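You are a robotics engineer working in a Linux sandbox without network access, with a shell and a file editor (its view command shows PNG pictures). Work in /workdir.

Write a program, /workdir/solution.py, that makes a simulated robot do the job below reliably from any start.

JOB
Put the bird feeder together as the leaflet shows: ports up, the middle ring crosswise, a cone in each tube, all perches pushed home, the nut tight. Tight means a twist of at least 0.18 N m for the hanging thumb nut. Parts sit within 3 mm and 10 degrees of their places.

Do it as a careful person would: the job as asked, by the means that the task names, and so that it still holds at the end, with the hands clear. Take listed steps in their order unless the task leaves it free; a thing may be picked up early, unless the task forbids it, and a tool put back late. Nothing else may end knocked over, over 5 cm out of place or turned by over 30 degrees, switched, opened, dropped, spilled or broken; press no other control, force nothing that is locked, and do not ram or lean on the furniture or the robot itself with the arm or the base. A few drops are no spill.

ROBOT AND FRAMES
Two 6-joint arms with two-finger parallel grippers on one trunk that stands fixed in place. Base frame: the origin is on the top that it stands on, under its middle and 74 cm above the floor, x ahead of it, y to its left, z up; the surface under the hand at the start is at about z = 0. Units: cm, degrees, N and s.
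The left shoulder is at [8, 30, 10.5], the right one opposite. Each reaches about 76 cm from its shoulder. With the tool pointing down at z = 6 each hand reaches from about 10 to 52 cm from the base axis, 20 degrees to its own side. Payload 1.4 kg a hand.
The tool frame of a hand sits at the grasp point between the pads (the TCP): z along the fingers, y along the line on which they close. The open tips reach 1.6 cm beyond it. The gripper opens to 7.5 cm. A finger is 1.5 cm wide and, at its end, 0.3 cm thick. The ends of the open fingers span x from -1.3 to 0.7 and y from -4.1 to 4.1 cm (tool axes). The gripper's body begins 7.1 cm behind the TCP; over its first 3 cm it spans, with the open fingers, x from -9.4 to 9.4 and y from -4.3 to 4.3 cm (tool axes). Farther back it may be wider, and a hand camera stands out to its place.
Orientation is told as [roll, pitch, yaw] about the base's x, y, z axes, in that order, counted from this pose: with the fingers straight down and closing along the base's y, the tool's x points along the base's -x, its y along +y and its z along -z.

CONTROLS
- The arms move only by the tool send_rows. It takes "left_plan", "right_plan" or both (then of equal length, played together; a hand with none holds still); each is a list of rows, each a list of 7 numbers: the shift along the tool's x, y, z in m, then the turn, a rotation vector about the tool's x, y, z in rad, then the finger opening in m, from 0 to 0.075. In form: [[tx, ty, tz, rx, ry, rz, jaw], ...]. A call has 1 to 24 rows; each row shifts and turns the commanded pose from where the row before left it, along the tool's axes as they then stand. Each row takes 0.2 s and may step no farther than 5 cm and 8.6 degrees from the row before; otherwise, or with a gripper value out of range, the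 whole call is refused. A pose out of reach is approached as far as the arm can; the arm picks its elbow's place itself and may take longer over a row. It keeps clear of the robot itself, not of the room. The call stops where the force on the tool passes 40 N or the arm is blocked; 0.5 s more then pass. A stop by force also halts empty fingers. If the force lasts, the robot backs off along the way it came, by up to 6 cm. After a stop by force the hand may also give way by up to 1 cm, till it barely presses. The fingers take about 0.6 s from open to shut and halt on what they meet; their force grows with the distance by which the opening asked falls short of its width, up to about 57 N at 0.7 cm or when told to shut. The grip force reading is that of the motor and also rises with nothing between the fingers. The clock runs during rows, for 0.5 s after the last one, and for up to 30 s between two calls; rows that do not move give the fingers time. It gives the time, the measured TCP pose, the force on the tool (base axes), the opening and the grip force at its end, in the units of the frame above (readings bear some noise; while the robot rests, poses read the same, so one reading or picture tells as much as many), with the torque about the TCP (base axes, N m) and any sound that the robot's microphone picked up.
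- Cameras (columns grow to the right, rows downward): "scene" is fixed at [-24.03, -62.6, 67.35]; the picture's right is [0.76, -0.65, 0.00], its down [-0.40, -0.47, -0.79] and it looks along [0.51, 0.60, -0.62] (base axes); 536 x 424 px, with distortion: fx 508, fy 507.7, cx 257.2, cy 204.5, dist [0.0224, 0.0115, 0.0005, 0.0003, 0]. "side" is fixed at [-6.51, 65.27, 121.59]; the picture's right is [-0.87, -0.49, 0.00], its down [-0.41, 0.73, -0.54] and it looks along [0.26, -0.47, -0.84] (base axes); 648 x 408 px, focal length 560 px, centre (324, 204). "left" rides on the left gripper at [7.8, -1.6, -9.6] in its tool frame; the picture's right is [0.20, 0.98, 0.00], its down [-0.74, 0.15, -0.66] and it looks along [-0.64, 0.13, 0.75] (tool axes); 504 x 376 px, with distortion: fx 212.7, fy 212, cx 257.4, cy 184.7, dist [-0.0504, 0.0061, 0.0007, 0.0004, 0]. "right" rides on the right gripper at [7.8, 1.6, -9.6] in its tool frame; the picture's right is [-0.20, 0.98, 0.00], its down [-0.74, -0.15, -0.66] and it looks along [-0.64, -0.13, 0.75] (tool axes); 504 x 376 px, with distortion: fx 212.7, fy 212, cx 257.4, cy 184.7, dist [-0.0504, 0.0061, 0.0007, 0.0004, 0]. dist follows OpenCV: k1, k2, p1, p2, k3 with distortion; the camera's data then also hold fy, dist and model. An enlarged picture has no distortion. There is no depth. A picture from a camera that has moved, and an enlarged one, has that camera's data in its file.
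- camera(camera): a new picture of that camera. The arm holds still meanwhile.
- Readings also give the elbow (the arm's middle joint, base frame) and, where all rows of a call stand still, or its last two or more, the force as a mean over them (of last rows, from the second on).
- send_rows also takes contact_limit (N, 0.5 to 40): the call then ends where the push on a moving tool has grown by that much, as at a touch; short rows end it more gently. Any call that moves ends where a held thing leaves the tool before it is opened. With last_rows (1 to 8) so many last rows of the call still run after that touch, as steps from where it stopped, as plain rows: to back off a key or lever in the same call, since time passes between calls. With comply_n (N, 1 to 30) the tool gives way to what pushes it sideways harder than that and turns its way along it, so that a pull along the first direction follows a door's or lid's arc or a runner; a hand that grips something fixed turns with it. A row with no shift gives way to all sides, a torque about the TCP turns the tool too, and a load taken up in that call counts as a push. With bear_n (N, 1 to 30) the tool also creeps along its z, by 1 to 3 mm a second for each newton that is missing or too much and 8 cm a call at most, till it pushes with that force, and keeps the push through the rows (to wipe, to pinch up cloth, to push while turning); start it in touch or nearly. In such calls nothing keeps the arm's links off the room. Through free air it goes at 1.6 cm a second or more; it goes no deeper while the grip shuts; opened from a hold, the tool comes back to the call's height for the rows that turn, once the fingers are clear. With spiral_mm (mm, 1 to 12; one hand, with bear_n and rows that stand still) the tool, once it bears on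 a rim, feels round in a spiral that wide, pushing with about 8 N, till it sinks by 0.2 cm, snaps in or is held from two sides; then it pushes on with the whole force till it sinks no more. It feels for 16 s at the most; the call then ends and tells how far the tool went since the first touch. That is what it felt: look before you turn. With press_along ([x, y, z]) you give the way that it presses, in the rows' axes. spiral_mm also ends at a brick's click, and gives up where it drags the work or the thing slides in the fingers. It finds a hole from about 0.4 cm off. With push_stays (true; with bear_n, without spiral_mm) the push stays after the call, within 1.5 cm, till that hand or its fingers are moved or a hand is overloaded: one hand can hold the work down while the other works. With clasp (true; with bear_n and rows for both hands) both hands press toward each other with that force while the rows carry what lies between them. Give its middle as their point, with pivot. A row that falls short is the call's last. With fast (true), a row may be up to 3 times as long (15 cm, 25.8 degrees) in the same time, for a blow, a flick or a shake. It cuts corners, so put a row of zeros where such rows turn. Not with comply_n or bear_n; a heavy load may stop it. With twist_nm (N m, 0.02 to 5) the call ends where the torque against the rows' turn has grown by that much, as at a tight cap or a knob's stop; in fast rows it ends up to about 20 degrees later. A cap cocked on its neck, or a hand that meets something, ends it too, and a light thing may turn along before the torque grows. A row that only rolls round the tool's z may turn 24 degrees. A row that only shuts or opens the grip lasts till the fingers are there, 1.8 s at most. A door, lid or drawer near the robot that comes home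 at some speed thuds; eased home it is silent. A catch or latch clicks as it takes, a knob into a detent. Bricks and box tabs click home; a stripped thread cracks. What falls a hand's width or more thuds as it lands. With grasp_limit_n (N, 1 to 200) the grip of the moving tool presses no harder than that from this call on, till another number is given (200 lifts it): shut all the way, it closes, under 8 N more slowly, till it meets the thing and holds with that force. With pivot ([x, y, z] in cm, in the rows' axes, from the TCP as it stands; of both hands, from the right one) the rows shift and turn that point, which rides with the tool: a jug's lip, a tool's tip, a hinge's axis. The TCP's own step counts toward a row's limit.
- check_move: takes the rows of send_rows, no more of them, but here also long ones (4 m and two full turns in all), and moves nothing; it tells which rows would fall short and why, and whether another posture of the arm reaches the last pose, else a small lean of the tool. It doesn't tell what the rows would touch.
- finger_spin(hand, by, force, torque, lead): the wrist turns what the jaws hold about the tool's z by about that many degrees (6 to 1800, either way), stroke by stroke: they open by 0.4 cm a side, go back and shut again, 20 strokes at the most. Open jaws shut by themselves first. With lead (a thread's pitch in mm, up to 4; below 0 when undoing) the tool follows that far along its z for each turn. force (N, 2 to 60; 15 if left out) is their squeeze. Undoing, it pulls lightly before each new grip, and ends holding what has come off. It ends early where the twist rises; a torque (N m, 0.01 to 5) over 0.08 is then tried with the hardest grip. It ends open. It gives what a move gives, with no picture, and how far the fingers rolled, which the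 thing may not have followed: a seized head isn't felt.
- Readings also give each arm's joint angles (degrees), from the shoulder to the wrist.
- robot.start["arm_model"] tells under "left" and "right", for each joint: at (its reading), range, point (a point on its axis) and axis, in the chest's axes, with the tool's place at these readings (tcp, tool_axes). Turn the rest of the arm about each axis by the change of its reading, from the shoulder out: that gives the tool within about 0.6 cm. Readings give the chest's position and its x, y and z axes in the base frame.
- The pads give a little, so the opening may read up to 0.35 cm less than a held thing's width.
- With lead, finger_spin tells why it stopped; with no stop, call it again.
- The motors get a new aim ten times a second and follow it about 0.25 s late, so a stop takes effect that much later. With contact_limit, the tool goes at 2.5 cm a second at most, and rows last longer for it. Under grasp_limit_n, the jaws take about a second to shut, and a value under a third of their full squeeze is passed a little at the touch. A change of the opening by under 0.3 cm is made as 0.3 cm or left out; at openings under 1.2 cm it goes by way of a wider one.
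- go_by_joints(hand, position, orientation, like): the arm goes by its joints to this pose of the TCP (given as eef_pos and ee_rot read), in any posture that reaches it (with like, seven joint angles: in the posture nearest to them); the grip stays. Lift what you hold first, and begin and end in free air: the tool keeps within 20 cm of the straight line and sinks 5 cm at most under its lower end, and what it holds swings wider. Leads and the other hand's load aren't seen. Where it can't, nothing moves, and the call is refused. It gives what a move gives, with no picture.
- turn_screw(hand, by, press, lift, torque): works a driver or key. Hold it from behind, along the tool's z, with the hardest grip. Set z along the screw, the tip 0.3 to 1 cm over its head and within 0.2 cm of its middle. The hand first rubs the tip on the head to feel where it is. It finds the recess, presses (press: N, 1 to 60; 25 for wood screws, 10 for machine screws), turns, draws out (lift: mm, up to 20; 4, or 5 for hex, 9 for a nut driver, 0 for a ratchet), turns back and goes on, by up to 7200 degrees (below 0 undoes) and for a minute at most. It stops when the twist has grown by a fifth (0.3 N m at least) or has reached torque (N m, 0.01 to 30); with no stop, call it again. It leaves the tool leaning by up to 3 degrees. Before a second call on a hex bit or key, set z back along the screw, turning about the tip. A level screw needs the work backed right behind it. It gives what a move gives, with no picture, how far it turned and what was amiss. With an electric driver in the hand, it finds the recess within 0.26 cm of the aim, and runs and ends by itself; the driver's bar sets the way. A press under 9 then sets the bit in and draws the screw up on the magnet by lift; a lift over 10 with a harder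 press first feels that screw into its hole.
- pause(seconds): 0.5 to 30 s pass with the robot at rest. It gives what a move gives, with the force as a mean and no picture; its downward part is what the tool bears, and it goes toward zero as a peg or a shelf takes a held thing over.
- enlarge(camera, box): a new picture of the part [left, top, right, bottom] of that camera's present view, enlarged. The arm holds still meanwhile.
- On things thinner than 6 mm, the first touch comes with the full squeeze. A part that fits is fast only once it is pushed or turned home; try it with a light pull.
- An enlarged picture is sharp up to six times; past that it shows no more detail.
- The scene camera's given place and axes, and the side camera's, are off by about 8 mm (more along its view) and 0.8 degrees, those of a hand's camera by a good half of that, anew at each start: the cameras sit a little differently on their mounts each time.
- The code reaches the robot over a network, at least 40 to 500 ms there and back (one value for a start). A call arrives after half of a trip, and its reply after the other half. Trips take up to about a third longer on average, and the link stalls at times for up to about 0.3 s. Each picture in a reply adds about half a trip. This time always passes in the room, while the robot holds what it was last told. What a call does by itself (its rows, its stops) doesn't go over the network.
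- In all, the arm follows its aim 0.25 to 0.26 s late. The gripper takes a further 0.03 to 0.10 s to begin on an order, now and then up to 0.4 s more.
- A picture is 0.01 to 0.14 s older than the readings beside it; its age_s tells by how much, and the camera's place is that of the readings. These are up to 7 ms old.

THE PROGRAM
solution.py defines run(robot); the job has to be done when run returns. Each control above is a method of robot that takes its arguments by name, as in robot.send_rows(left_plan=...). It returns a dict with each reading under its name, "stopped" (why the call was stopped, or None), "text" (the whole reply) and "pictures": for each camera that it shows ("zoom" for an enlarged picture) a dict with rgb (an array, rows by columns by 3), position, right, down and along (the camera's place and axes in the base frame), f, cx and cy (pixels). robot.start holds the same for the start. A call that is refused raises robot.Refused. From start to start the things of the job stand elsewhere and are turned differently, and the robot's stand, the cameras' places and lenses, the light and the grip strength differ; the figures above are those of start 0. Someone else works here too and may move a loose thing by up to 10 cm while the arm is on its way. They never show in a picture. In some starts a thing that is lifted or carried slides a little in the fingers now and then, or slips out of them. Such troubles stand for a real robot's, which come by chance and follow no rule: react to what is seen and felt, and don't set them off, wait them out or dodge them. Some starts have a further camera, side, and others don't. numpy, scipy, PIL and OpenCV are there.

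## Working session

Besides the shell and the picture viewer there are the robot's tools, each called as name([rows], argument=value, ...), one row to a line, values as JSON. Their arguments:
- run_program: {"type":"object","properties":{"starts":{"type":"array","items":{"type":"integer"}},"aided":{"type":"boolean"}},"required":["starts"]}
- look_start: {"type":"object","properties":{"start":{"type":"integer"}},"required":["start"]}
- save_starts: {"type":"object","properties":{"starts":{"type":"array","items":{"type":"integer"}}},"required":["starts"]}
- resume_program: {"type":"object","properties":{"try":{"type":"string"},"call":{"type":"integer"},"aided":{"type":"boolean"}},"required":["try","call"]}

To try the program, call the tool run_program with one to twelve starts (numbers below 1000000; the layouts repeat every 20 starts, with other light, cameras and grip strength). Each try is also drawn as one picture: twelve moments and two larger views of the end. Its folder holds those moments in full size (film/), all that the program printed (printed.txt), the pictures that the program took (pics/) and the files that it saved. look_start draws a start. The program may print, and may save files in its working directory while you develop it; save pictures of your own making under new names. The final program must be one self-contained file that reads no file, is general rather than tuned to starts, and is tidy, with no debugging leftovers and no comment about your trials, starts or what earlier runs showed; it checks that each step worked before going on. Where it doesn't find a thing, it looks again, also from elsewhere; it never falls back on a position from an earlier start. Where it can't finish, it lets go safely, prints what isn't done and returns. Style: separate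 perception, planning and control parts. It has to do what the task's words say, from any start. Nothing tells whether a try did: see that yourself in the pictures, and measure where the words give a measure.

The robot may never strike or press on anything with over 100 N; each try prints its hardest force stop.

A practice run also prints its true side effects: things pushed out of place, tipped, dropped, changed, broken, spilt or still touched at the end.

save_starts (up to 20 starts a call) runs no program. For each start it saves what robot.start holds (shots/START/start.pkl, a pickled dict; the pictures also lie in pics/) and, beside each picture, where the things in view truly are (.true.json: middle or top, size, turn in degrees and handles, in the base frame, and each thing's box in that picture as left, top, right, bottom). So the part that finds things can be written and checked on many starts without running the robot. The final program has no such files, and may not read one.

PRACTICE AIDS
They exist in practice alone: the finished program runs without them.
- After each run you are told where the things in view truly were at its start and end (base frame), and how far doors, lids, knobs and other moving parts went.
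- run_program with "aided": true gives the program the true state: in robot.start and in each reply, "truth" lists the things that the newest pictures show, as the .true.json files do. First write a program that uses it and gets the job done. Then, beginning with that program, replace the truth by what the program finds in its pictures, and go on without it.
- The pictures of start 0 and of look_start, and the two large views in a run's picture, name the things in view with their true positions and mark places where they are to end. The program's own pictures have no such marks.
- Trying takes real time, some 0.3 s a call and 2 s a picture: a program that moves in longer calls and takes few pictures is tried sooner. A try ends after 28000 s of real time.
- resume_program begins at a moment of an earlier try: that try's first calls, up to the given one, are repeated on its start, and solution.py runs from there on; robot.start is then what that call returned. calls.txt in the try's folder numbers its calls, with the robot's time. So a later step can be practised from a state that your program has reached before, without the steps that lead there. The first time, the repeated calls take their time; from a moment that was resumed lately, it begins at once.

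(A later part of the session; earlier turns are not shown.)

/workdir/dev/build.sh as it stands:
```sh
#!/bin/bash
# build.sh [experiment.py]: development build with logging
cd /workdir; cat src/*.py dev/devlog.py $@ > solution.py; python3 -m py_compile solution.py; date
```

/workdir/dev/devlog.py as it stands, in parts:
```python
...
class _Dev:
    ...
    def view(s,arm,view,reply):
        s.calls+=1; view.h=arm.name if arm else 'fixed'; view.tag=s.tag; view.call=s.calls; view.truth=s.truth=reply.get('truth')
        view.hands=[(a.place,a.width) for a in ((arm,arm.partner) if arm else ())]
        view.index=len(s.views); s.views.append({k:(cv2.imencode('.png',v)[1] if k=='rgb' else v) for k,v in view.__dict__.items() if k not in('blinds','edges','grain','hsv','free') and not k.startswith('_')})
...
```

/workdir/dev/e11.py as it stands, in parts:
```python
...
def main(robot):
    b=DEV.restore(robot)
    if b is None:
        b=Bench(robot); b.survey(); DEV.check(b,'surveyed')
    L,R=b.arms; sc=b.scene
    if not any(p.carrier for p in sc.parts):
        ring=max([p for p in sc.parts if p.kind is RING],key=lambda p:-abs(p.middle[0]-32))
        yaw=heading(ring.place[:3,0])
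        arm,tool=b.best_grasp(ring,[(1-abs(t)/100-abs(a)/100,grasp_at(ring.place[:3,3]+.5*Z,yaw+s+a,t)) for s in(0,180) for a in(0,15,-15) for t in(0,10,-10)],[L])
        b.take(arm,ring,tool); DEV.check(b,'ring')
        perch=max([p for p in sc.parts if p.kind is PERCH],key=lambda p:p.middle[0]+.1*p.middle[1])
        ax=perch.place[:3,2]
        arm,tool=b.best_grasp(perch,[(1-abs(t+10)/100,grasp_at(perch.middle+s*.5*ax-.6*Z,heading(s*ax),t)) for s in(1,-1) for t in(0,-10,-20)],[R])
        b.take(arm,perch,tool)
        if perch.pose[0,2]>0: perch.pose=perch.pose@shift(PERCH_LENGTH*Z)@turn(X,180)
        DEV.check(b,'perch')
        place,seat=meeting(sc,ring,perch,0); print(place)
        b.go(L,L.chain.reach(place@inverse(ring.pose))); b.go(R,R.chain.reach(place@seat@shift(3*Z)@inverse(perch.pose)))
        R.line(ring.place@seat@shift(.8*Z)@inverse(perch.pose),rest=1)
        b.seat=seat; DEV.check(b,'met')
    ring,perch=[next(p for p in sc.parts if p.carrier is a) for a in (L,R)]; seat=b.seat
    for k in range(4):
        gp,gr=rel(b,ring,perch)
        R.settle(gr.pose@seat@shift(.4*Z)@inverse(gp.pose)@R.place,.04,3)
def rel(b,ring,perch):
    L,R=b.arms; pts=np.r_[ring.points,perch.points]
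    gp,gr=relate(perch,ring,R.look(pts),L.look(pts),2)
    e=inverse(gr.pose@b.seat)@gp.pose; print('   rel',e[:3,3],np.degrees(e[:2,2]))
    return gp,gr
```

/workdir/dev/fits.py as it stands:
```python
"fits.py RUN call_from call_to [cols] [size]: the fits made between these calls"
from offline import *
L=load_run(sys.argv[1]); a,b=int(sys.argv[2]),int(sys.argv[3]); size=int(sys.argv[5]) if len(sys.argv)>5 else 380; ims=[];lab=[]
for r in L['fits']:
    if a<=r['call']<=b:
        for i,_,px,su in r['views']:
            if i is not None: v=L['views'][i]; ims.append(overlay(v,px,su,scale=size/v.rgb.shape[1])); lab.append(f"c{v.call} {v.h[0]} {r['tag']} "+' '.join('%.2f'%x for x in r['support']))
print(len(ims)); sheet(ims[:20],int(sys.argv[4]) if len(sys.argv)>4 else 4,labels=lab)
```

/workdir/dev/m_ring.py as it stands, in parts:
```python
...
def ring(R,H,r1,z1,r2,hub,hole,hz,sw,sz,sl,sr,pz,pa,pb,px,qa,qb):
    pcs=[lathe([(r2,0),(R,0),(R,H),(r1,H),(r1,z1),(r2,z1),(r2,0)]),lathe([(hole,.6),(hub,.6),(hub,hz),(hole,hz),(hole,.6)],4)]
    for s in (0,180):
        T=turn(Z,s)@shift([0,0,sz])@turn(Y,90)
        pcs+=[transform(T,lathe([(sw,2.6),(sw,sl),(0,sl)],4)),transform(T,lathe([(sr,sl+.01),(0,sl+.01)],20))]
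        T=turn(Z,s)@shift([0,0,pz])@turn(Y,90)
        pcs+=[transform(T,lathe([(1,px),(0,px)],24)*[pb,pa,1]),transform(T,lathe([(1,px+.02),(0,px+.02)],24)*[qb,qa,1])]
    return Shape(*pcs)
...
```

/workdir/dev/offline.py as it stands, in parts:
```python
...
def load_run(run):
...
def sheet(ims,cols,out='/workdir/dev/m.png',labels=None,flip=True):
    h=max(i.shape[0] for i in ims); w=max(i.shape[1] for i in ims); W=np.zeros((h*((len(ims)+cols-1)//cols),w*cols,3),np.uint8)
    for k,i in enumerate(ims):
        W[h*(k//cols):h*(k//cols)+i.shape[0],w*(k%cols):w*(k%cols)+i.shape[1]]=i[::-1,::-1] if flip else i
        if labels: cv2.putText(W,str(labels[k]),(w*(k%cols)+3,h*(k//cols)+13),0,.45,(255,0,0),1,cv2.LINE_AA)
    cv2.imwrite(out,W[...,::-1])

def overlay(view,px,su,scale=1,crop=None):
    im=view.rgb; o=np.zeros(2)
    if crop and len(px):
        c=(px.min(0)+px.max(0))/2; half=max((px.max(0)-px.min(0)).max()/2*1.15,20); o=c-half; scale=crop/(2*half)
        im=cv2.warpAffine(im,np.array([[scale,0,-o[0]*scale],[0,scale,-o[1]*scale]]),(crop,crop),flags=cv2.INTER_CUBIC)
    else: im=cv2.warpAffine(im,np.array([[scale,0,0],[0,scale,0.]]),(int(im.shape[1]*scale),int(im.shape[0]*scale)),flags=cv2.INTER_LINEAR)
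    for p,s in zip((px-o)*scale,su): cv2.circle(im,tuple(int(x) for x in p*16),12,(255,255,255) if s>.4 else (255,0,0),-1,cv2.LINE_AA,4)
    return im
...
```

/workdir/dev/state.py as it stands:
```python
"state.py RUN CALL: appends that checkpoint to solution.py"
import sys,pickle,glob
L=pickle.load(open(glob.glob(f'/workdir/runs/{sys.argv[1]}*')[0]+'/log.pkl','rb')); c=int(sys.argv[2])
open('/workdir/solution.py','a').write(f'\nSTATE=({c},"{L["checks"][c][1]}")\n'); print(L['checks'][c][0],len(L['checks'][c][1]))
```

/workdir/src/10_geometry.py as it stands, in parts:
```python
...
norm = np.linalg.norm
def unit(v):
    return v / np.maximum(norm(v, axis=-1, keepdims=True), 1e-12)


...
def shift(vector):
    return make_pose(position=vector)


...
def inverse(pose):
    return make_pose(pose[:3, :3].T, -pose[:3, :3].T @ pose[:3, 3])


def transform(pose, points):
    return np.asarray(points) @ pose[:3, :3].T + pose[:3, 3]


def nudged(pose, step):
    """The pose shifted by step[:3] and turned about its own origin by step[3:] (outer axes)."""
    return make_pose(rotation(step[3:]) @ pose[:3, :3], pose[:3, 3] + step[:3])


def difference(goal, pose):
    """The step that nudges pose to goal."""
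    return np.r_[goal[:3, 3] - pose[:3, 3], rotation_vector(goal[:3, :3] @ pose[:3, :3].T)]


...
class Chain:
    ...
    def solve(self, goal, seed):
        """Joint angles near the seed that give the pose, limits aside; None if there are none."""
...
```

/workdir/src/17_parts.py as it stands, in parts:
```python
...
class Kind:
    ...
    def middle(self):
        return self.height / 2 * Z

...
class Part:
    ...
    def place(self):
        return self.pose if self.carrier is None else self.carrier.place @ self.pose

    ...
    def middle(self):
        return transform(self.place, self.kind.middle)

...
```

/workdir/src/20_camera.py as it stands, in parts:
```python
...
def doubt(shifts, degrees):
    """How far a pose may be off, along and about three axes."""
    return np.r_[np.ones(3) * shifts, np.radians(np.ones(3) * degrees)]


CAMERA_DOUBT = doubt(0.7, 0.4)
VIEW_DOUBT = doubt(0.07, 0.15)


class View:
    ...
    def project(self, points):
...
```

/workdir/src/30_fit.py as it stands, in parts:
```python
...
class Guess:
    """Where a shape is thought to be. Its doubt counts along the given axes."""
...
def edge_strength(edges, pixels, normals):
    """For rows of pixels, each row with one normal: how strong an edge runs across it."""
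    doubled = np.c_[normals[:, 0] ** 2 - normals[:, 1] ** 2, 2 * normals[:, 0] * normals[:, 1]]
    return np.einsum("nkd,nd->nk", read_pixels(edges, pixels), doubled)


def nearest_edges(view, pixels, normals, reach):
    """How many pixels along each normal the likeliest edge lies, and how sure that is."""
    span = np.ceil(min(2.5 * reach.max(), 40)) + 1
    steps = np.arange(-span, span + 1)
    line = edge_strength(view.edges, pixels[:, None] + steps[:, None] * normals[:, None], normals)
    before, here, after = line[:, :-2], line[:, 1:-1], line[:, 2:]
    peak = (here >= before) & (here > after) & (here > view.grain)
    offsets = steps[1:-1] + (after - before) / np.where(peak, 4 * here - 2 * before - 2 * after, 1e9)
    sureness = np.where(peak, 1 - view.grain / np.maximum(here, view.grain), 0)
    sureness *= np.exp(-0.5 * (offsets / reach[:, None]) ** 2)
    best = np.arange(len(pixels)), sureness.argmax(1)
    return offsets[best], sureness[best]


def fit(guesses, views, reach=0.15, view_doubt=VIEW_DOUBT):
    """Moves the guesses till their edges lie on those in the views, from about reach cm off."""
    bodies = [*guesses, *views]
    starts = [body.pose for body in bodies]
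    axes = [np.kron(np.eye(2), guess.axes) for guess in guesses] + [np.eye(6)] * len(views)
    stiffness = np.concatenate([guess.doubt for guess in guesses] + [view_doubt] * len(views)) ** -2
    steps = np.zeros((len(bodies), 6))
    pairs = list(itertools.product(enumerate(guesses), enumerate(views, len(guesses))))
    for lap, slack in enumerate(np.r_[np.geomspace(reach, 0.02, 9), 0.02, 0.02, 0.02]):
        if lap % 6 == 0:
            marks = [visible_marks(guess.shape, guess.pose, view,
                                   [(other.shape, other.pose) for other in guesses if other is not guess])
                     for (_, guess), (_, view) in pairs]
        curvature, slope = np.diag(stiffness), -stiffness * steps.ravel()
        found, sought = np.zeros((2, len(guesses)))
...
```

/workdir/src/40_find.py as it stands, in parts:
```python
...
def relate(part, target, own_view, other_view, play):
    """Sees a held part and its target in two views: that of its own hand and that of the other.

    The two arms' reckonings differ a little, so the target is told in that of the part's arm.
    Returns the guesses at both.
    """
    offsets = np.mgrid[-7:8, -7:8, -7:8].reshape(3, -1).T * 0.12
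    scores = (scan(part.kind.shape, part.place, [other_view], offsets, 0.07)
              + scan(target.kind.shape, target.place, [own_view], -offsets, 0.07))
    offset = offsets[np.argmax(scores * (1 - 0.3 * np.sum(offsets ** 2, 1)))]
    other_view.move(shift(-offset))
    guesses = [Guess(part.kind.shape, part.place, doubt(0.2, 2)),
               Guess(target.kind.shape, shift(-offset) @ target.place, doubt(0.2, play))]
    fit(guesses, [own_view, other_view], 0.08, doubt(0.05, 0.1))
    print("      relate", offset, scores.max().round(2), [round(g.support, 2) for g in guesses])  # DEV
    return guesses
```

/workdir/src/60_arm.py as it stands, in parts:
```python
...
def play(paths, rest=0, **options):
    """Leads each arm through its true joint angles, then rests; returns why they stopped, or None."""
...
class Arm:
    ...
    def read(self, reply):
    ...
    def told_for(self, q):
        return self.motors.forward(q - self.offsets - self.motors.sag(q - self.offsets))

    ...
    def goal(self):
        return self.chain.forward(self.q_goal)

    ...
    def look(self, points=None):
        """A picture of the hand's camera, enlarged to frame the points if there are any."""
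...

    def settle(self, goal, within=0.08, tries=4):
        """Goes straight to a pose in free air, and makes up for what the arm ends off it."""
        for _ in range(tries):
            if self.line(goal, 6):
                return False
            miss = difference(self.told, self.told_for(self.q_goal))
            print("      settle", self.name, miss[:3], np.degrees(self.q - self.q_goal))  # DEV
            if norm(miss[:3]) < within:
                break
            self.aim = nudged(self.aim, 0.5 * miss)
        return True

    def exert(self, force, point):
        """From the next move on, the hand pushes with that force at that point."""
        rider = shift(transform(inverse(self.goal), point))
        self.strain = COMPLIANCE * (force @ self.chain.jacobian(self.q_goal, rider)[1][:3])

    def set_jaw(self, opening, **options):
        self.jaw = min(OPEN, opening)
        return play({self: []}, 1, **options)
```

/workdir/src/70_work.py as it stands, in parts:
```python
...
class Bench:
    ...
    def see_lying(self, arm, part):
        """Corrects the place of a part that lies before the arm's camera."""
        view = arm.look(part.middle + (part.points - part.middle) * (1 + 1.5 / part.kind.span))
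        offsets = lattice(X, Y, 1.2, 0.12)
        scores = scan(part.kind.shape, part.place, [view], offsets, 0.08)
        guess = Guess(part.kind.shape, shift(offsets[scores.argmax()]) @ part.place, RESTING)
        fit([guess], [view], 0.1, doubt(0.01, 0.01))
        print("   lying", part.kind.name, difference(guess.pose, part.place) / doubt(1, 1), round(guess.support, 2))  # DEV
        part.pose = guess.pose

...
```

run_program(starts=[0], aided=true)

```text
start 0: the program ran to its end; ended at 182 s after 105 calls; force stops 0; side effects: bf perch0 is still touched; bf ring1 is still touched; picture: runs/013_start0/film.png
truly, at the start (base frame, cm): bird feeder base middle [31.0, -3.0, 12.4], turned -90.0 degrees; port ring middle [44.1, 35.0, 1.9], turned -90.0 degrees; yellow seed cone middle [44.1, 17.4, 1.7], turned -90.0 degrees; clear seed tube middle [44.1, 24.8, 2.3], turned -90.0 degrees; wooden perch middle [30.4, -27.3, 2.0], turned -90.0 degrees; wooden perch middle [30.4, -39.7, 2.0], turned -90.0 degrees; port ring middle [34.1, 35.0, 1.9], turned -90.0 degrees; yellow seed cone middle [34.1, 17.4, 1.7], turned -90.0 degrees; clear seed tube middle [34.1, 24.8, 2.3], turned -90.0 degrees; wooden perch middle [25.4, -27.3, 2.0], turned -90.0 degrees; wooden perch middle [25.4, -39.7, 2.0], turned -90.0 degrees; port ring middle [24.1, 35.0, 1.9], turned -90.0 degrees; yellow seed cone middle [24.1, 17.4, 1.7], turned -90.0 degrees; clear seed tube middle [24.1, 24.8, 2.3], turned -90.0 degrees; wooden perch middle [20.4, -27.3, 2.0], turned -90.0 degrees; wooden perch middle [20.4, -39.7, 2.0], turned -90.0 degrees
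truly, at the end (base frame, cm): bird feeder base middle [31.0, -3.0, 12.4], turned -90.0 degrees; port ring middle [44.1, 35.0, 1.9], turned -90.0 degrees; yellow seed cone middle [44.1, 17.4, 1.7], turned -90.0 degrees; clear seed tube middle [44.1, 24.8, 2.3], turned -90.0 degrees; wooden perch middle [47.6, 6.6, 12.4], turned 138.0 degrees; wooden perch middle [30.2, -39.7, 2.0], turned -90.0 degrees; port ring middle [42.0, 11.8, 11.0], turned 137.0 degrees; yellow seed cone middle [34.1, 17.4, 1.7], turned -90.0 degrees; clear seed tube middle [34.1, 24.8, 2.3], turned -90.0 degrees; wooden perch middle [25.3, -27.3, 2.0], turned -90.0 degrees; wooden perch middle [25.2, -39.7, 2.0], turned -90.0 degrees; port ring middle [24.1, 35.0, 1.9], turned -90.0 degrees; yellow seed cone middle [24.1, 17.4, 1.7], turned -90.0 degrees; clear seed tube middle [24.1, 24.8, 2.3], turned -90.0 degrees; wooden perch middle [20.3, -27.3, 2.0], turned -90.0 degrees; wooden perch middle [20.2, -39.7, 2.0], turned -90.0 degrees
32(12.5 -57.9 -0.12)
   tube 0.39(23.9 25.5 0.58) 0.35(33.9 25.6 0.60) 0.34(43.9 25.6 0.54) 0.21(20.5 17.3 0.40) 0.15(22.6 -25.4 0.41)
level [-0.13  0.37] 0.047932092400343185 [ 0.04 -0.1   0.03  0.09 -0.15 -0.07 -0.   -0.03  0.03 -0.06 -0.03  0.    0.01 -0.02 -0.02  0.15  0.02  0.07  0.03]
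leaflet 1183 1097 [56.19 -4.59  0.  ] [0.5  0.02 0.86] -18.053779879570698 17.103812763980446
== call 66 surveyed t=102 real 117
   lying ring [-0.09  0.02  0.01  0.06 -0.03 -0.14] 0.55
      settle left [-0.01 -0.08  0.02] [ 0.13 -0.18  0.16 -0.11 -0.02  0.04]
   held ring [ 0.08  0.03 -0.15 -0.43 -0.34 -0.75] 0.6 5.66
== call 73 ring t=140 real 143
   lying perch [ 0.01 -0.05 -0.    0.    0.    0.03] 0.93
      settle right [-0.04  0.11  0.  ] [ 0.3  -0.1   0.12 -0.11  0.08  0.25]
   held perch [-0.05  0.1   0.2   1.36 -2.   -0.22] 0.82 0.68
== call 81 perch t=154 real 161
   meeting 2730 28 (np.float64(0.6689240216225637), np.float64(1.9430913439183337))
[[ 0.72  0.69 -0.04 42.06]
 [-0.65  0.69  0.33 12.09]
 [ 0.26 -0.21  0.94  9.73]
 [ 0.    0.    0.    1.  ]]
== call 85 met t=170 real 183
      relate [ 0.   -0.24  0.12] 0.97 [np.float64(0.45), np.float64(0.6)]
   rel [-0.22 -0.18  0.91] [ 1.34 -1.83]
      settle right [-0.16 -0.07 -0.17] [-0.05 -0.07  0.38 -0.04 -0.27  0.  ]
      settle right [-0.11 -0.   -0.08] [ 0.   -0.02  0.15  0.02 -0.23 -0.04]
      settle right [-0.04  0.03 -0.06] [ 0.09 -0.01  0.09  0.    0.16  0.02]
      relate [ 0.   -0.24  0.12] 0.84 [np.float64(0.38), np.float64(0.59)]
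   rel [ 0.03 -0.08  0.28] [-0.82  1.82]
      settle right [ 0.07 -0.06  0.14] [-0.02 -0.21  0.05  0.02  0.27 -0.21]
      settle right [0.05 0.05 0.05] [ 0.11 -0.03 -0.08  0.07  0.37 -0.02]
      settle right [0.06 0.02 0.07] [-0.07  0.09 -0.23  0.1  -0.21  0.1 ]
      relate [-0.12  0.    0.12] 0.92 [np.float64(0.36), np.float64(0.61)]
   rel [0.   0.09 0.23] [0.28 0.93]
      settle right [-0.    0.05  0.02] [ 0.01  0.08 -0.03 -0.17 -0.12  0.03]
      settle right [ 0.09 -0.04 -0.1 ] [-0.02  0.11 -0.05  0.1   0.24  0.01]
      settle right [-0.04  0.05 -0.01] [ 0.04  0.04  0.02 -0.07 -0.09  0.09]
      relate [-0.12 -0.12  0.12] 0.88 [np.float64(0.39), np.float64(0.6)]
   rel [0.02 0.   0.39] [-0.4  -0.51]
      settle right [-0.05 -0.04 -0.16] [-0.02  0.11  0.41 -0.7  -0.06 -0.12]
      settle right [ 0.   -0.04  0.03] [-0.03 -0.13 -0.21  0.71  0.03 -0.05]
      settle right [0.01 0.14 0.15] [ 0.13  0.02 -0.25  0.06  0.06  0.03]
real 202 cpu 39 calls 105 pics 44
```

```bash
cd /workdir/dev; head -c 1800 ../runs/013_start0/printed.txt; python3 fits.py 013 67 92 3 440
```

```text
dish 0.8560551
cal 188 0.053 [0.05 0.02 0.02 0.02 0.04 0.04] 
   [-0.63  0.14 -0.1   1.8   0.09  4.78] [-1.07  0.08  1.03] [-0.3  -0.46 -0.04] [ 0.82  0.69 -0.37] 
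   [ 0.11  0.13 -0.09 -4.31 -3.22  2.96] [-0.31 -0.04 -0.26] [ 0.17 -0.33  0.03] [-0.82 -0.69  0.37]
dish 0.9134578
   roof 0.79(42.4 -27.5 0.07) 0.19(63.1 -22.0 0.01) 0.09(44.2 -76.4 0.10)
   ring 0.54(43.8 35.8 0.61) 0.49(33.8 35.7 0.69) 0.43(23.7 35.5 0.47)
   cone 0.76(24.0 18.1 0.44) 0.74(44.0 18.2 0.46) 0.74(34.0 18.2 0.46) 0.37(39.5 -40.9 0.29)
   perch 0.83(21.0 -42.6 1.81) 0.83(31.1 -42.6 1.64) 0.82(31.0 -30.1 1.73) 0.81(20.9 -30.3 1.80) 0.80(26.0 -30.2 1.78) 0.80(26.1 -42.6 1.72) 0.62(55.4 -5.7 1.57) 0.54(6.0 38.4 1.77)
   nut 0.76(39.2 -40.9 0.07)
   washer 0.75(23.9 -43.1 0.26) 0.38(28.3 61.2 0.07) 0.32(12.5 -57.9 -0.12)
   tube 0.39(23.9 25.5 0.58) 0.35(33.9 25.6 0.60) 0.34(43.9 25.6 0.54) 0.21(20.5 17.3 0.40) 0.15(22.6 -25.4 0.41)
level [-0.13  0.37] 0.047932092400343185 [ 0.04 -0.1   0.03  0.09 -0.15 -0.07 -0.   -0.03  0.03 -0.06 -0.03  0.    0.01 -0.02 -0.02  0.15  0.02  0.07  0.03]
leaflet 1183 1097 [56.19 -4.59  0.  ] [0.5  0.02 0.86] -18.053779879570698 17.103812763980446
== call 66 surveyed t=102 real 117
   lying ring [-0.09  0.02  0.01  0.06 -0.03 -0.14] 0.55
      settle left [-0.01 -0.08  0.02] [ 0.13 -0.18  0.16 -0.11 -0.02  0.04]
   held ring [ 0.08  0.03 -0.15 -0.43 -0.34 -0.75] 0.6 5.66
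== call 73 ring t=140 real 143
   lying perch [ 0.01 -0.05 -0.    0.    0.    0.03] 0.93
      settle right [-0.04  0.11  0.  ] [ 0.3  -0.1   0.12 -0.11  0.08  0.25]
   held perch [-0.05  0.1   0.2   1.36 -2.   -0.22] 0.82 0.68
== call 81 perch t=154 real 161
   meeting 2730 28 (np.float64(0.6689240216225637), np.float64(1.9430913439183337))
[[ 0.72  0.69 -0.04 42.06]
 [-0.65  0.69  0.33 12.09]
 [ 08
```

View /workdir/dev/m.png

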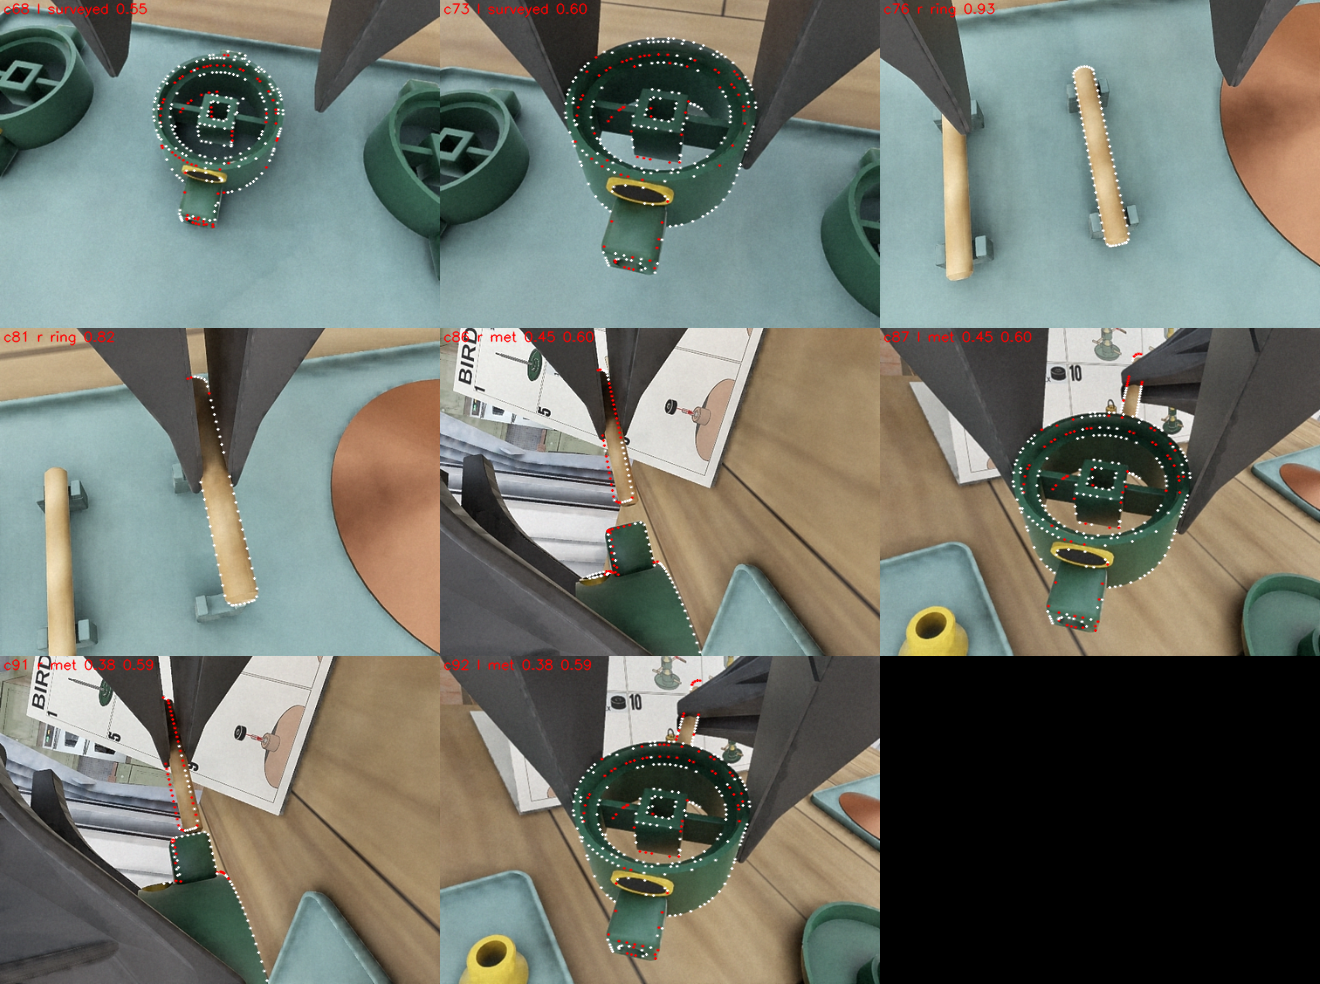

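```bash
cd /workdir/dev; cat > t18.py <<'E'
from offline import *
L=load_run('013'); ims=[]
for r in L['fits']:
    if r['call'] in(87,102):
        for i,vp,px,su in r['views']:
            v=L['views'][i]; v.pose=vp; c=v.project(transform(r['poses'][0],[0,0,2.]));  near=norm(px-c,axis=1)<(110 if v.h=='right' else 70)
            ims.append(overlay(v,px[near],su[near],crop=330)); v2=copy.copy(v); ims.append(overlay(v,np.array([px[near].min(0),px[near].max(0)]),[1,1],crop=330))
sheet(ims,4)
E
python3 t18.py
```

```text
(no output)
```

View /workdir/dev/m.png

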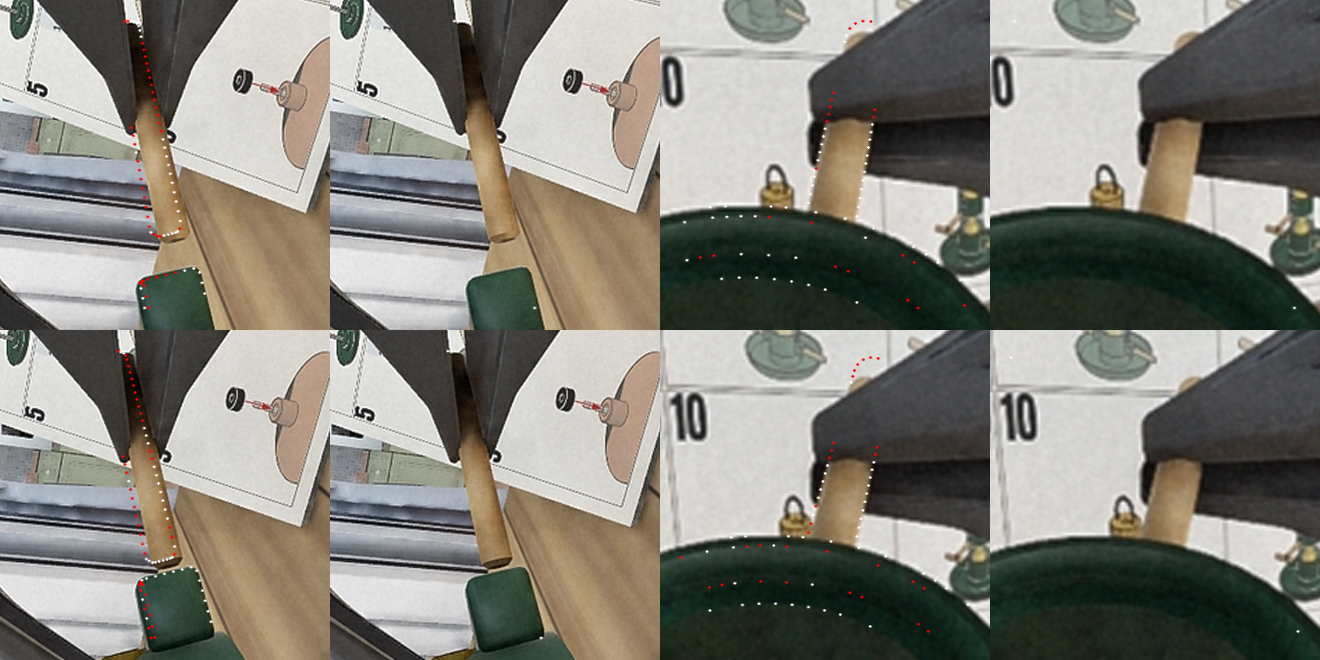

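```bash
cd /workdir; python3 - <<'E'
s=open('src/30_fit.py').read()
s=s.replace('''def fit(guesses, views, reach=0.15, view_doubt=VIEW_DOUBT):''','''def fit(guesses, views, reach=0.15, view_doubts=None):''')
s=s.replace('''    stiffness = np.concatenate([guess.doubt for guess in guesses] + [view_doubt] * len(views)) ** -2
''','''    view_doubts = view_doubts or [VIEW_DOUBT if len(views) > 1 else SURE] * len(views)
    stiffness = np.concatenate([guess.doubt for guess in guesses] + view_doubts) ** -2
''')
s=s.replace('''    line = edge_strength(view.edges, pixels[:, None] + steps[:, None] * normals[:, None], normals)
''','''    across = pixels[:, None] + steps[:, None] * normals[:, None]
    along = normals[:, None, ::-1] * [1, -1]
    line = sum(edge_strength(view.edges, across + k * along, normals) for k in (-2.5, 0, 2.5)) / 2
''')
open('src/30_fit.py','w').write(s)
s=open('src/20_camera.py').read()
s=s.replace("VIEW_DOUBT = doubt(0.07, 0.15)\n","VIEW_DOUBT = doubt(0.07, 0.15)\nSURE = doubt(0.003, 0.01)\n")
open('src/20_camera.py','w').write(s)
s=open('src/70_work.py').read()
s=s.replace(", 0.1, doubt(0.01, 0.01))",", 0.1)")
open('src/70_work.py','w').write(s)
s=open('src/40_find.py').read()
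s=s.replace('''    guesses = [Guess(part.kind.shape, part.place, doubt(0.2, 2)),
               Guess(target.kind.shape, shift(-offset) @ target.place, doubt(0.2, play))]
    fit(guesses, [own_view, other_view], 0.08, doubt(0.05, 0.1))
''','''    sight = unit(part.place[:3, 3] - own_view.eye)
    axes = np.linalg.svd(sight[None])[2].T
    guesses = [Guess(part.kind.shape, part.place, doubt([0.2, 0.015, 0.015], [0.2, 1.5, 1.5]), axes),
               Guess(target.kind.shape, shift(-offset) @ target.place, doubt(0.3, play))]
    fit(guesses, [own_view, other_view], 0.08, [SURE, doubt(0.3, 0.4)])
''')
s=s.replace("[round(g.support, 2) for g in guesses]","np.array([g.support for g in guesses])")
open('src/40_find.py','w').write(s)
s=open('dev/e11.py').read()
a=s.index("    for k in range(4):\n        gp,gr=rel"); b=s.index("def rel(")
s=s[:a]+'''    T=R.goal; ax=perch.place[:3,2]; far=shift(1.5*ax)@T; near=shift(.5*ax)@T
    for name,speed,kw in (('fast',6,{}),('slow',1,{}),('crawl',.25,{}),('limit',1,dict(contact_limit=30))):
        E=[];Q=[]
        for k in range(8):
            R.line(far,6); R.line(near,speed,**kw); E.append(difference(R.place,near)[:3]); Q.append(np.degrees(R.q-R.q_goal))
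        print(name,np.mean(E,0),np.std(E,0),np.mean(Q,0),np.std(Q,0))
    for d in (1e-4,1e-3,.01,.03):
        E=[]
        for k in range(8): p=R.place; R.line(shift(d*(-1)**k*ax)@R.goal); E.append(difference(R.place,p)[:3])
        print('tiny',d,np.sqrt(np.mean(np.square(E),0)))
    for k in range(3):
        gp,gr=rel(b,ring,perch)
        R.line(gr.pose@seat@shift(.5*Z)@inverse(gp.pose)@R.place,2)
'''+s[b:]
open('dev/e11.py','w').write(s)
E
dev/build.sh dev/e11.py; python3 dev/state.py 013 85
```

```text
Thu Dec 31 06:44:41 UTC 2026
met 41132
```

resume_program(try="013_start0", call=85, aided=true)

```text
start 0: the program ran to its end; ended at 297 s after 105 calls; force stops 0; side effects: bf perch0 is still touched; bf ring1 is still touched; picture: runs/014_start0/film.png
truly, at the start (base frame, cm): bird feeder base middle [31.0, -3.0, 12.4], turned -90.0 degrees; port ring middle [44.1, 35.0, 1.9], turned -90.0 degrees; yellow seed cone middle [44.1, 17.4, 1.7], turned -90.0 degrees; clear seed tube middle [44.1, 24.8, 2.3], turned -90.0 degrees; wooden perch middle [30.4, -27.3, 2.0], turned -90.0 degrees; wooden perch middle [30.4, -39.7, 2.0], turned -90.0 degrees; port ring middle [34.1, 35.0, 1.9], turned -90.0 degrees; yellow seed cone middle [34.1, 17.4, 1.7], turned -90.0 degrees; clear seed tube middle [34.1, 24.8, 2.3], turned -90.0 degrees; wooden perch middle [25.4, -27.3, 2.0], turned -90.0 degrees; wooden perch middle [25.4, -39.7, 2.0], turned -90.0 degrees; port ring middle [24.1, 35.0, 1.9], turned -90.0 degrees; yellow seed cone middle [24.1, 17.4, 1.7], turned -90.0 degrees; clear seed tube middle [24.1, 24.8, 2.3], turned -90.0 degrees; wooden perch middle [20.4, -27.3, 2.0], turned -90.0 degrees; wooden perch middle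 [20.4, -39.7, 2.0], turned -90.0 degrees
truly, at the end (base frame, cm): bird feeder base middle [31.0, -3.0, 12.4], turned -90.0 degrees; port ring middle [44.1, 35.0, 1.9], turned -90.0 degrees; yellow seed cone middle [44.1, 17.4, 1.7], turned -90.0 degrees; clear seed tube middle [44.1, 24.8, 2.3], turned -90.0 degrees; wooden perch middle [47.5, 6.6, 11.8], turned 138.0 degrees; wooden perch middle [30.2, -39.7, 2.0], turned -90.0 degrees; port ring middle [42.0, 11.8, 10.9], turned 137.0 degrees; yellow seed cone middle [34.1, 17.4, 1.7], turned -90.0 degrees; clear seed tube middle [34.1, 24.8, 2.3], turned -90.0 degrees; wooden perch middle [25.3, -27.3, 2.0], turned -90.0 degrees; wooden perch middle [25.2, -39.7, 2.0], turned -90.0 degrees; port ring middle [24.1, 35.0, 1.9], turned -90.0 degrees; yellow seed cone middle [24.1, 17.4, 1.7], turned -90.0 degrees; clear seed tube middle [24.1, 24.8, 2.3], turned -90.0 degrees; wooden perch middle [20.3, -27.3, 2.0], turned -90.0 degrees; wooden perch middle [20.2, -39.7, 2.0], turned -90.0 degrees
fast [-0.13  0.03 -0.17] [0.07 0.07 0.09] [ 0.12 -0.05  0.16  0.27  0.14 -0.11] [0.12 0.1  0.21 0.33 0.17 0.15]
slow [-0.1  -0.02 -0.15] [0.06 0.04 0.11] [ 0.07 -0.08  0.28  0.05  0.14  0.01] [0.08 0.05 0.2  0.24 0.17 0.12]
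crawl [-0.08  0.02 -0.26] [0.08 0.04 0.07] [ 0.09  0.09  0.08  0.31  0.13 -0.09] [0.04 0.13 0.21 0.22 0.08 0.05]
limit [-0.01  0.02 -0.31] [0.03 0.04 0.05] [-0.    0.35 -0.08  0.13 -0.11 -0.04] [0.07 0.08 0.12 0.29 0.19 0.19]
tiny 0.0001 [0.09 0.11 0.09]
tiny 0.001 [0.03 0.02 0.04]
tiny 0.01 [0.03 0.01 0.01]
tiny 0.03 [0.03 0.04 0.03]
      relate [ 0.   -0.12  0.12] 0.84 [0.4  0.66]
   rel [ 0.1  -0.17  1.38] [ 1.23 -0.43]
      relate [ 0.12 -0.12  0.  ] 0.83 [0.43 0.62]
   rel [ 0.17 -0.41  0.51] [ 0.4  -0.14]
      relate [ 0.12 -0.12  0.  ] 0.83 [0.41 0.63]
   rel [ 0.21 -0.4   0.45] [-0.02  0.16]
real 316 cpu 1 calls 190 pics 6
```

```bash
cd /workdir/dev; cat > t19.py <<'E'
from offline import *
L=load_run('014')
for m in L['moves'][:16]+L['moves'][32:44]+L['moves'][52:]:
    e=difference(m['told'],m['aim']); print(m['call'],'%.1f'%m['d']['time_s'],(100*e[:3]).round().astype(int),(100*np.degrees(e[3:])).round().astype(int),end='\n' if m['call']%3==0 else ' | ')
E
python3 t19.py; python3 fits.py 014 180 190 2 500
```

```text
86 170.9 [ -9 -10  22] [ 27 -15 -25] | 87 171.7 [-10 -11 -10] [-26  -1  11]
88 172.6 [ 0 -2 19] [ 22 -24 -15] | 89 173.4 [-12 -12 -25] [-52  27  26] | 90 174.2 [-6  1 13] [  5 -14 -19]
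91 175.0 [ -3  -5 -12] [-49  14  48] | 92 175.8 [-8  5 10] [ -3  -9 -32] | 93 176.7 [-21  -7 -38] [-68  35  42]
94 177.5 [ -5   1 -13] [  5 -14 -29] | 95 178.3 [-14   2 -40] [-61  32  34] | 96 179.1 [-9  1 -2] [ -1  13 -14]
97 180.0 [-16  10 -34] [-27  12  13] | 98 180.8 [-8  7  3] [ 19 -10 -27] | 99 181.6 [-22  -6 -27] [-47  36  36]
100 182.5 [-22   9   7] [ 7  8 -2] | 101 183.3 [-25   6 -27] [-54  47  22] | 118 203.7 [-4 -9 11] [ 19 -10 -37] | 119 208.3 [ -7 -12 -30] [-52  27  16] | 120 209.2 [-6  4  4] [ -3  -9 -22]
121 213.8 [-30  -3 -45] [-50  49  44] | 122 214.6 [-16   7   4] [ -1  13 -34] | 123 219.2 [-14   0 -28] [-55  41  34]
124 220.1 [-13  -2   6] [  7   8 -12] | 125 224.7 [-16  -8 -40] [-55  40  24] | 126 225.6 [-8  4  3] [  2   0 -12]
127 230.2 [ -2  -5 -35] [-69  37  12] | 128 231.0 [ -4   3 -16] [-12  -4 -24] | 129 235.6 [ -8  -4 -46] [-47  36  26]
138 252.3 [-1 -4 -9] [ -1  14 -14]
139 253.9 [ -6   1 -34] [ 2 41 35] | 140 254.8 [-2  7 -8] [  7 -15  -5] | 141 256.4 [ -2  -3 -39] [-47  36  26]
142 257.2 [ 3 10 -1] [ 6  4 -9] | 143 258.8 [  0  -7 -44] [-42  44  26] | 144 259.6 [17  0 -5] [ 23  11 -15]
145 261.3 [ -2  -6 -44] [-31  25  61] | 146 262.1 [  4 -12 -27] [ 1 13 -9] | 147 263.7 [ -3  -9 -52] [-58  54  32]
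148 264.5 [  6  -1 -16] [ 26  -3 -13] | 149 266.2 [ -3   5 -46] [-25  34  31] | 150 267.0 [ 10  -4 -31] [22 40  3]
151 267.8 [  8  -7 -30] [22 44 -1] | 152 268.7 [ -1  -2 -37] [13 43  9] | 153 269.5 [ -1  -4 -44] [-9 16 19]
154 270.4 [  8  -4 -42] [-17   7  19] | 155 271.2 [ 15  -3 -32] [ 9 21  6] | 156 272.0 [  2  -6 -46] [ 4 49 -3]
157 272.8 [ 12  -7 -40] [ -2  57 -13] | 158 273.7 [  1  -8 -41] [-9 53 25] | 159 274.5 [ 12  -8 -33] [-25  29  42]
160 275.3 [ 10  -6 -39] [-25  34  41] | 161 276.1 [ 10  -7 -40] [-25  34  41] | 162 277.0 [ 10  -7 -40] [-25  34  41]
163 277.8 [ 10  -7 -41] [-34  39  38] | 164 278.7 [ 10  -7 -41] [-34  39  38] | 165 279.5 [ 10  -7 -41] [-34  39  38]
166 280.3 [ 10  -9 -39] [-25  34  41] | 167 281.1 [ 10  -9 -40] [-25  34  41] | 168 281.9 [  9  -9 -40] [-25  34  41]
169 282.7 [  1  -8 -43] [-34  39  38] | 170 283.6 [  0  -8 -43] [-34  39  38] | 171 284.4 [  2  -9 -41] [-34  39  38]
172 285.2 [  1  -9 -41] [-34  39  38] | 173 286.0 [  1 -10 -41] [-34  39  38] | 174 286.8 [  0  -9 -44] [-34  39  38]
175 287.6 [  2 -12 -44] [-34  39  38] | 176 288.5 [  3  -6 -38] [-25  34  41] | 177 289.3 [  7  -6 -37] [-25  34  41]
178 290.1 [ 11 -12 -35] [-24  36  30] | 179 290.9 [ 13 -14 -34] [-24  36  30] | 180 291.8 [  5  -8 -39] [-23  37  39]
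181 292.6 [  7  -9 -38] [-23  37  40] | 184 294.2 [  6   4 -54] [-57  67  46] | 187 295.5 [  9  -2 -57] [-52  65  46] | 190 296.7 [ 19   1 -35] [-21  16  26] | 6
```

```bash
cd /workdir; python3 - <<'E'
s=open('src/60_arm.py').read()
a=s.index("    def settle("); b=s.index("    def exert(")
s=s[:a]+'''    def trim(self):
        """After a move through free air: learns from how far the arm has ended off its goal."""
        miss = difference(self.told, self.told_for(self.q_goal))
        self.aim = nudged(self.aim, miss * np.repeat([0.4, 0.2], 3))
        return norm(miss[:3])

    def settle(self, goal, within=0.15, tries=3):
        """Goes straight to a pose in free air, and again while it ends too far off."""
        for _ in range(tries):
            if self.line(goal, 6) or self.trim() < within:
                break

'''+s[b:]
open('src/60_arm.py','w').write(s)
s=open('dev/e11.py').read()
a=s.index("    T=R.goal; ax="); b=s.index("def rel(")
s=s[:a]+'''    L.set_jaw(0,grasp_limit_n=200)
    for d in (1.2,.8,.4):
        gp,gr=rel(b,ring,perch); T=gr.pose@seat@inverse(gp.pose)@R.place; ax=-(gr.pose@seat)[:3,2]; pt=(gr.pose@seat)[:3,3]
        R.settle(shift(-d*ax)@T)
    L0=L.place; f0=R.force,L.force
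    def depth(): return (R.place[:3,3]-T[:3,3]-L.place[:3,3]+L0[:3,3])@ax
    R.line(shift(.4*ax)@T,2)
    for F in (0,1,2,3,4,6,8,10,12,14,16,18,20,22,24,16,8,0):
        q=R.chain.solve(shift((depth()+.2)*ax)@T,R.q_goal); R.exert(F*ax,pt); L.exert(-F*ax,pt)
        stop=play({R:[q],L:[L.q_goal]},2)
        print('F',F,'depth %.2f'%depth(),'force %.1f %.1f'%((R.force-f0[0])@ax,(L.force-f0[1])@ax),'L',difference(L.place,L0)/doubt(1,1),'R',difference(R.place,R.goal)/doubt(1,1))
        rel(b,ring,perch)
        if stop: break
'''+s[b:]
s=s.replace("R.look(pts),L.look(pts)","R.look(np.r_[perch.points,ring.middle[None]]),L.look(pts)")
open('dev/e11.py','w').write(s)
E
dev/build.sh dev/e11.py; python3 dev/state.py 013 85
```

```text
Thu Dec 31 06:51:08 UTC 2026
met 41132
```

resume_program(try="013_start0", call=85, aided=true)

```text
start 0: the program ran to its end; ended at 209 s after 69 calls; force stops 0; side effects: bf perch0 is still touched; bf ring1 is still touched; picture: runs/015_start0/film.png
truly, at the start (base frame, cm): bird feeder base middle [31.0, -3.0, 12.4], turned -90.0 degrees; port ring middle [44.1, 35.0, 1.9], turned -90.0 degrees; yellow seed cone middle [44.1, 17.4, 1.7], turned -90.0 degrees; clear seed tube middle [44.1, 24.8, 2.3], turned -90.0 degrees; wooden perch middle [30.4, -27.3, 2.0], turned -90.0 degrees; wooden perch middle [30.4, -39.7, 2.0], turned -90.0 degrees; port ring middle [34.1, 35.0, 1.9], turned -90.0 degrees; yellow seed cone middle [34.1, 17.4, 1.7], turned -90.0 degrees; clear seed tube middle [34.1, 24.8, 2.3], turned -90.0 degrees; wooden perch middle [25.4, -27.3, 2.0], turned -90.0 degrees; wooden perch middle [25.4, -39.7, 2.0], turned -90.0 degrees; port ring middle [24.1, 35.0, 1.9], turned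 -90.0 degrees; yellow seed cone middle [24.1, 17.4, 1.7], turned -90.0 degrees; clear seed tube middle [24.1, 24.8, 2.3], turned -90.0 degrees; wooden perch middle [20.4, -27.3, 2.0], turned -90.0 degrees; wooden perch middle [20.4, -39.7, 2.0], turned -90.0 degrees
truly, at the end (base frame, cm): bird feeder base middle [31.0, -3.0, 12.4], turned -90.0 degrees; port ring middle [44.1, 35.0, 1.9], turned -90.0 degrees; yellow seed cone middle [44.1, 17.4, 1.7], turned -90.0 degrees; clear seed tube middle [44.1, 24.8, 2.3], turned -90.0 degrees; wooden perch middle [46.1, 8.1, 11.9], turned 137.0 degrees; wooden perch middle [30.2, -39.7, 2.0], turned -90.0 degrees; port ring middle [41.8, 12.2, 10.9], turned 137.0 degrees; yellow seed cone middle [34.1, 17.4, 1.7], turned -90.0 degrees; clear seed tube middle [34.1, 24.8, 2.3], turned -90.0 degrees; wooden perch middle [25.3, -27.3, 2.0], turned -90.0 degrees; wooden perch middle [25.2, -39.7, 2.0], turned -90.0 degrees; port ring middle [24.1, 35.0, 1.9], turned -90.0 degrees; yellow seed cone middle [24.1, 17.4, 1.7], turned -90.0 degrees; clear seed tube middle [24.1, 24.8, 2.3], turned -90.0 degrees; wooden perch middle [20.3, -27.3, 2.0], turned -90.0 degrees; wooden perch middle [20.2, -39.7, 2.0], turned -90.0 degrees
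l [ 0.02  0.2  -0.26] [-0.42 -0.13]
F 8 depth 0.88 force -6.6 2.7 L [-0.08  0.09  0.05  0.41 -0.15  0.01] R [-0.18  0.11  0.12  0.17 -0.05 -0.03]
      relate [ 0.12 -0.24  0.12] 0.8 [0.38 0.59]
   rel [ 0.01  0.24 -0.63] [-0.31 -0.1 ]
F 10 depth 1.22 force -8.0 -1.6 L [ 0.05  0.12  0.18  0.32 -0.49  0.27] R [-0.08  0.2   0.21  0.26 -0.46  0.23]
      relate [ 0.36 -0.48  0.24] 0.78 [0.36 0.63]
   rel [-0.02  0.16 -0.63] [ 0.02 -0.25]
F 12 depth 1.74 force -10.4 2.4 L [ 0.03  0.1   0.24  0.4  -0.43  0.36] R [-0.24  0.29  0.24  0.51 -0.01  0.46]
      relate [ 0.36 -0.48  0.24] 0.71 [0.42 0.63]
   rel [-0.02  0.21 -1.11] [-0.05 -0.49]
F 14 depth 2.09 force -13.7 12.8 L [ 0.04  0.26  0.21  0.52 -0.43  0.09] R [-0.15  0.3   0.28  0.46 -0.52  0.29]
      relate [ 0.24 -0.36  0.12] 0.65 [0.48 0.57]
   rel [-0.03  0.16 -1.63] [-0.61 -0.43]
F 16 depth 2.25 force -14.6 9.7 L [-0.02  0.33  0.18  1.28 -0.53  0.24] R [-0.08  0.24  0.31  0.44 -0.57 -0.11]
      relate [ 0.48 -0.6   0.24] 0.74 [0.48 0.57]
   rel [-0.03  0.24 -1.62] [-1.08  0.38]
F 18 depth 2.28 force -14.3 9.6 L [-0.03  0.36  0.06  1.15 -0.52  0.32] R [-0.02  0.17  0.2   0.08 -0.24  0.06]
      relate [ 0.48 -0.48  0.24] 0.7 [0.44 0.56]
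   rel [-0.04  0.26 -1.67] [-0.79  0.29]
F 20 depth 2.43 force -17.8 21.4 L [ 0.02  0.39  0.21  1.22 -0.46  0.42] R [-0.07  0.26  0.37  0.54 -0.39  0.  ]
      relate [ 0.6  -0.6   0.24] 0.76 [0.45 0.56]
   rel [-0.03  0.25 -1.63] [-1.09  0.19]
F 22 depth 2.53 force -19.2 10.9 L [-0.14  0.47  0.18  1.59 -0.13  0.4 ] R [-0.2   0.31  0.28  0.46 -0.34  0.18]
      relate [ 0.6  -0.6   0.24] 0.59 [0.47 0.56]
   rel [-0.02  0.25 -1.66] [-1.16  0.8 ]
F 24 depth 2.64 force -19.9 14.4 L [-0.17  0.49  0.2   1.75  0.14  0.27] R [-0.23  0.32  0.29  0.53 -0.03  0.27]
      relate [-0.36  0.48 -0.36] 0.57 [0.21 0.58]
   rel [-0.01 -0.04 -3.44] [-0.42  0.92]
F 16 depth 2.23 force -14.0 1.8 L [-0.32  0.64  0.07  1.92  0.55  0.41] R [ 0.03  0.15  0.23  0.29 -0.07 -0.4 ]
      relate [ 0.48 -0.48  0.24] 0.8 [0.37 0.64]
   rel [-0.    0.22 -1.28] [-2.08  1.79]
F 8 depth 1.79 force -6.5 6.4 L [-0.2   0.61  0.14  1.7   0.49  0.39] R [ 0.17  0.1   0.31  0.41 -0.63 -0.81]
      relate [ 0.36 -0.48  0.24] 0.87 [0.38 0.63]
   rel [-0.01  0.22 -1.27] [-1.95  1.65]
F 0 depth 1.27 force -1.4 -7.7 L [-0.21  0.3   0.05  1.36  0.29  0.47] R [ 0.3  -0.16  0.25  0.12 -0.75 -0.58]
      relate [ 0.   -0.12  0.12] 0.87 [0.37 0.63]
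   rel [-0.01  0.16 -1.25] [-1.86  1.45]
real 75 cpu 4 calls 154 pics 42
```

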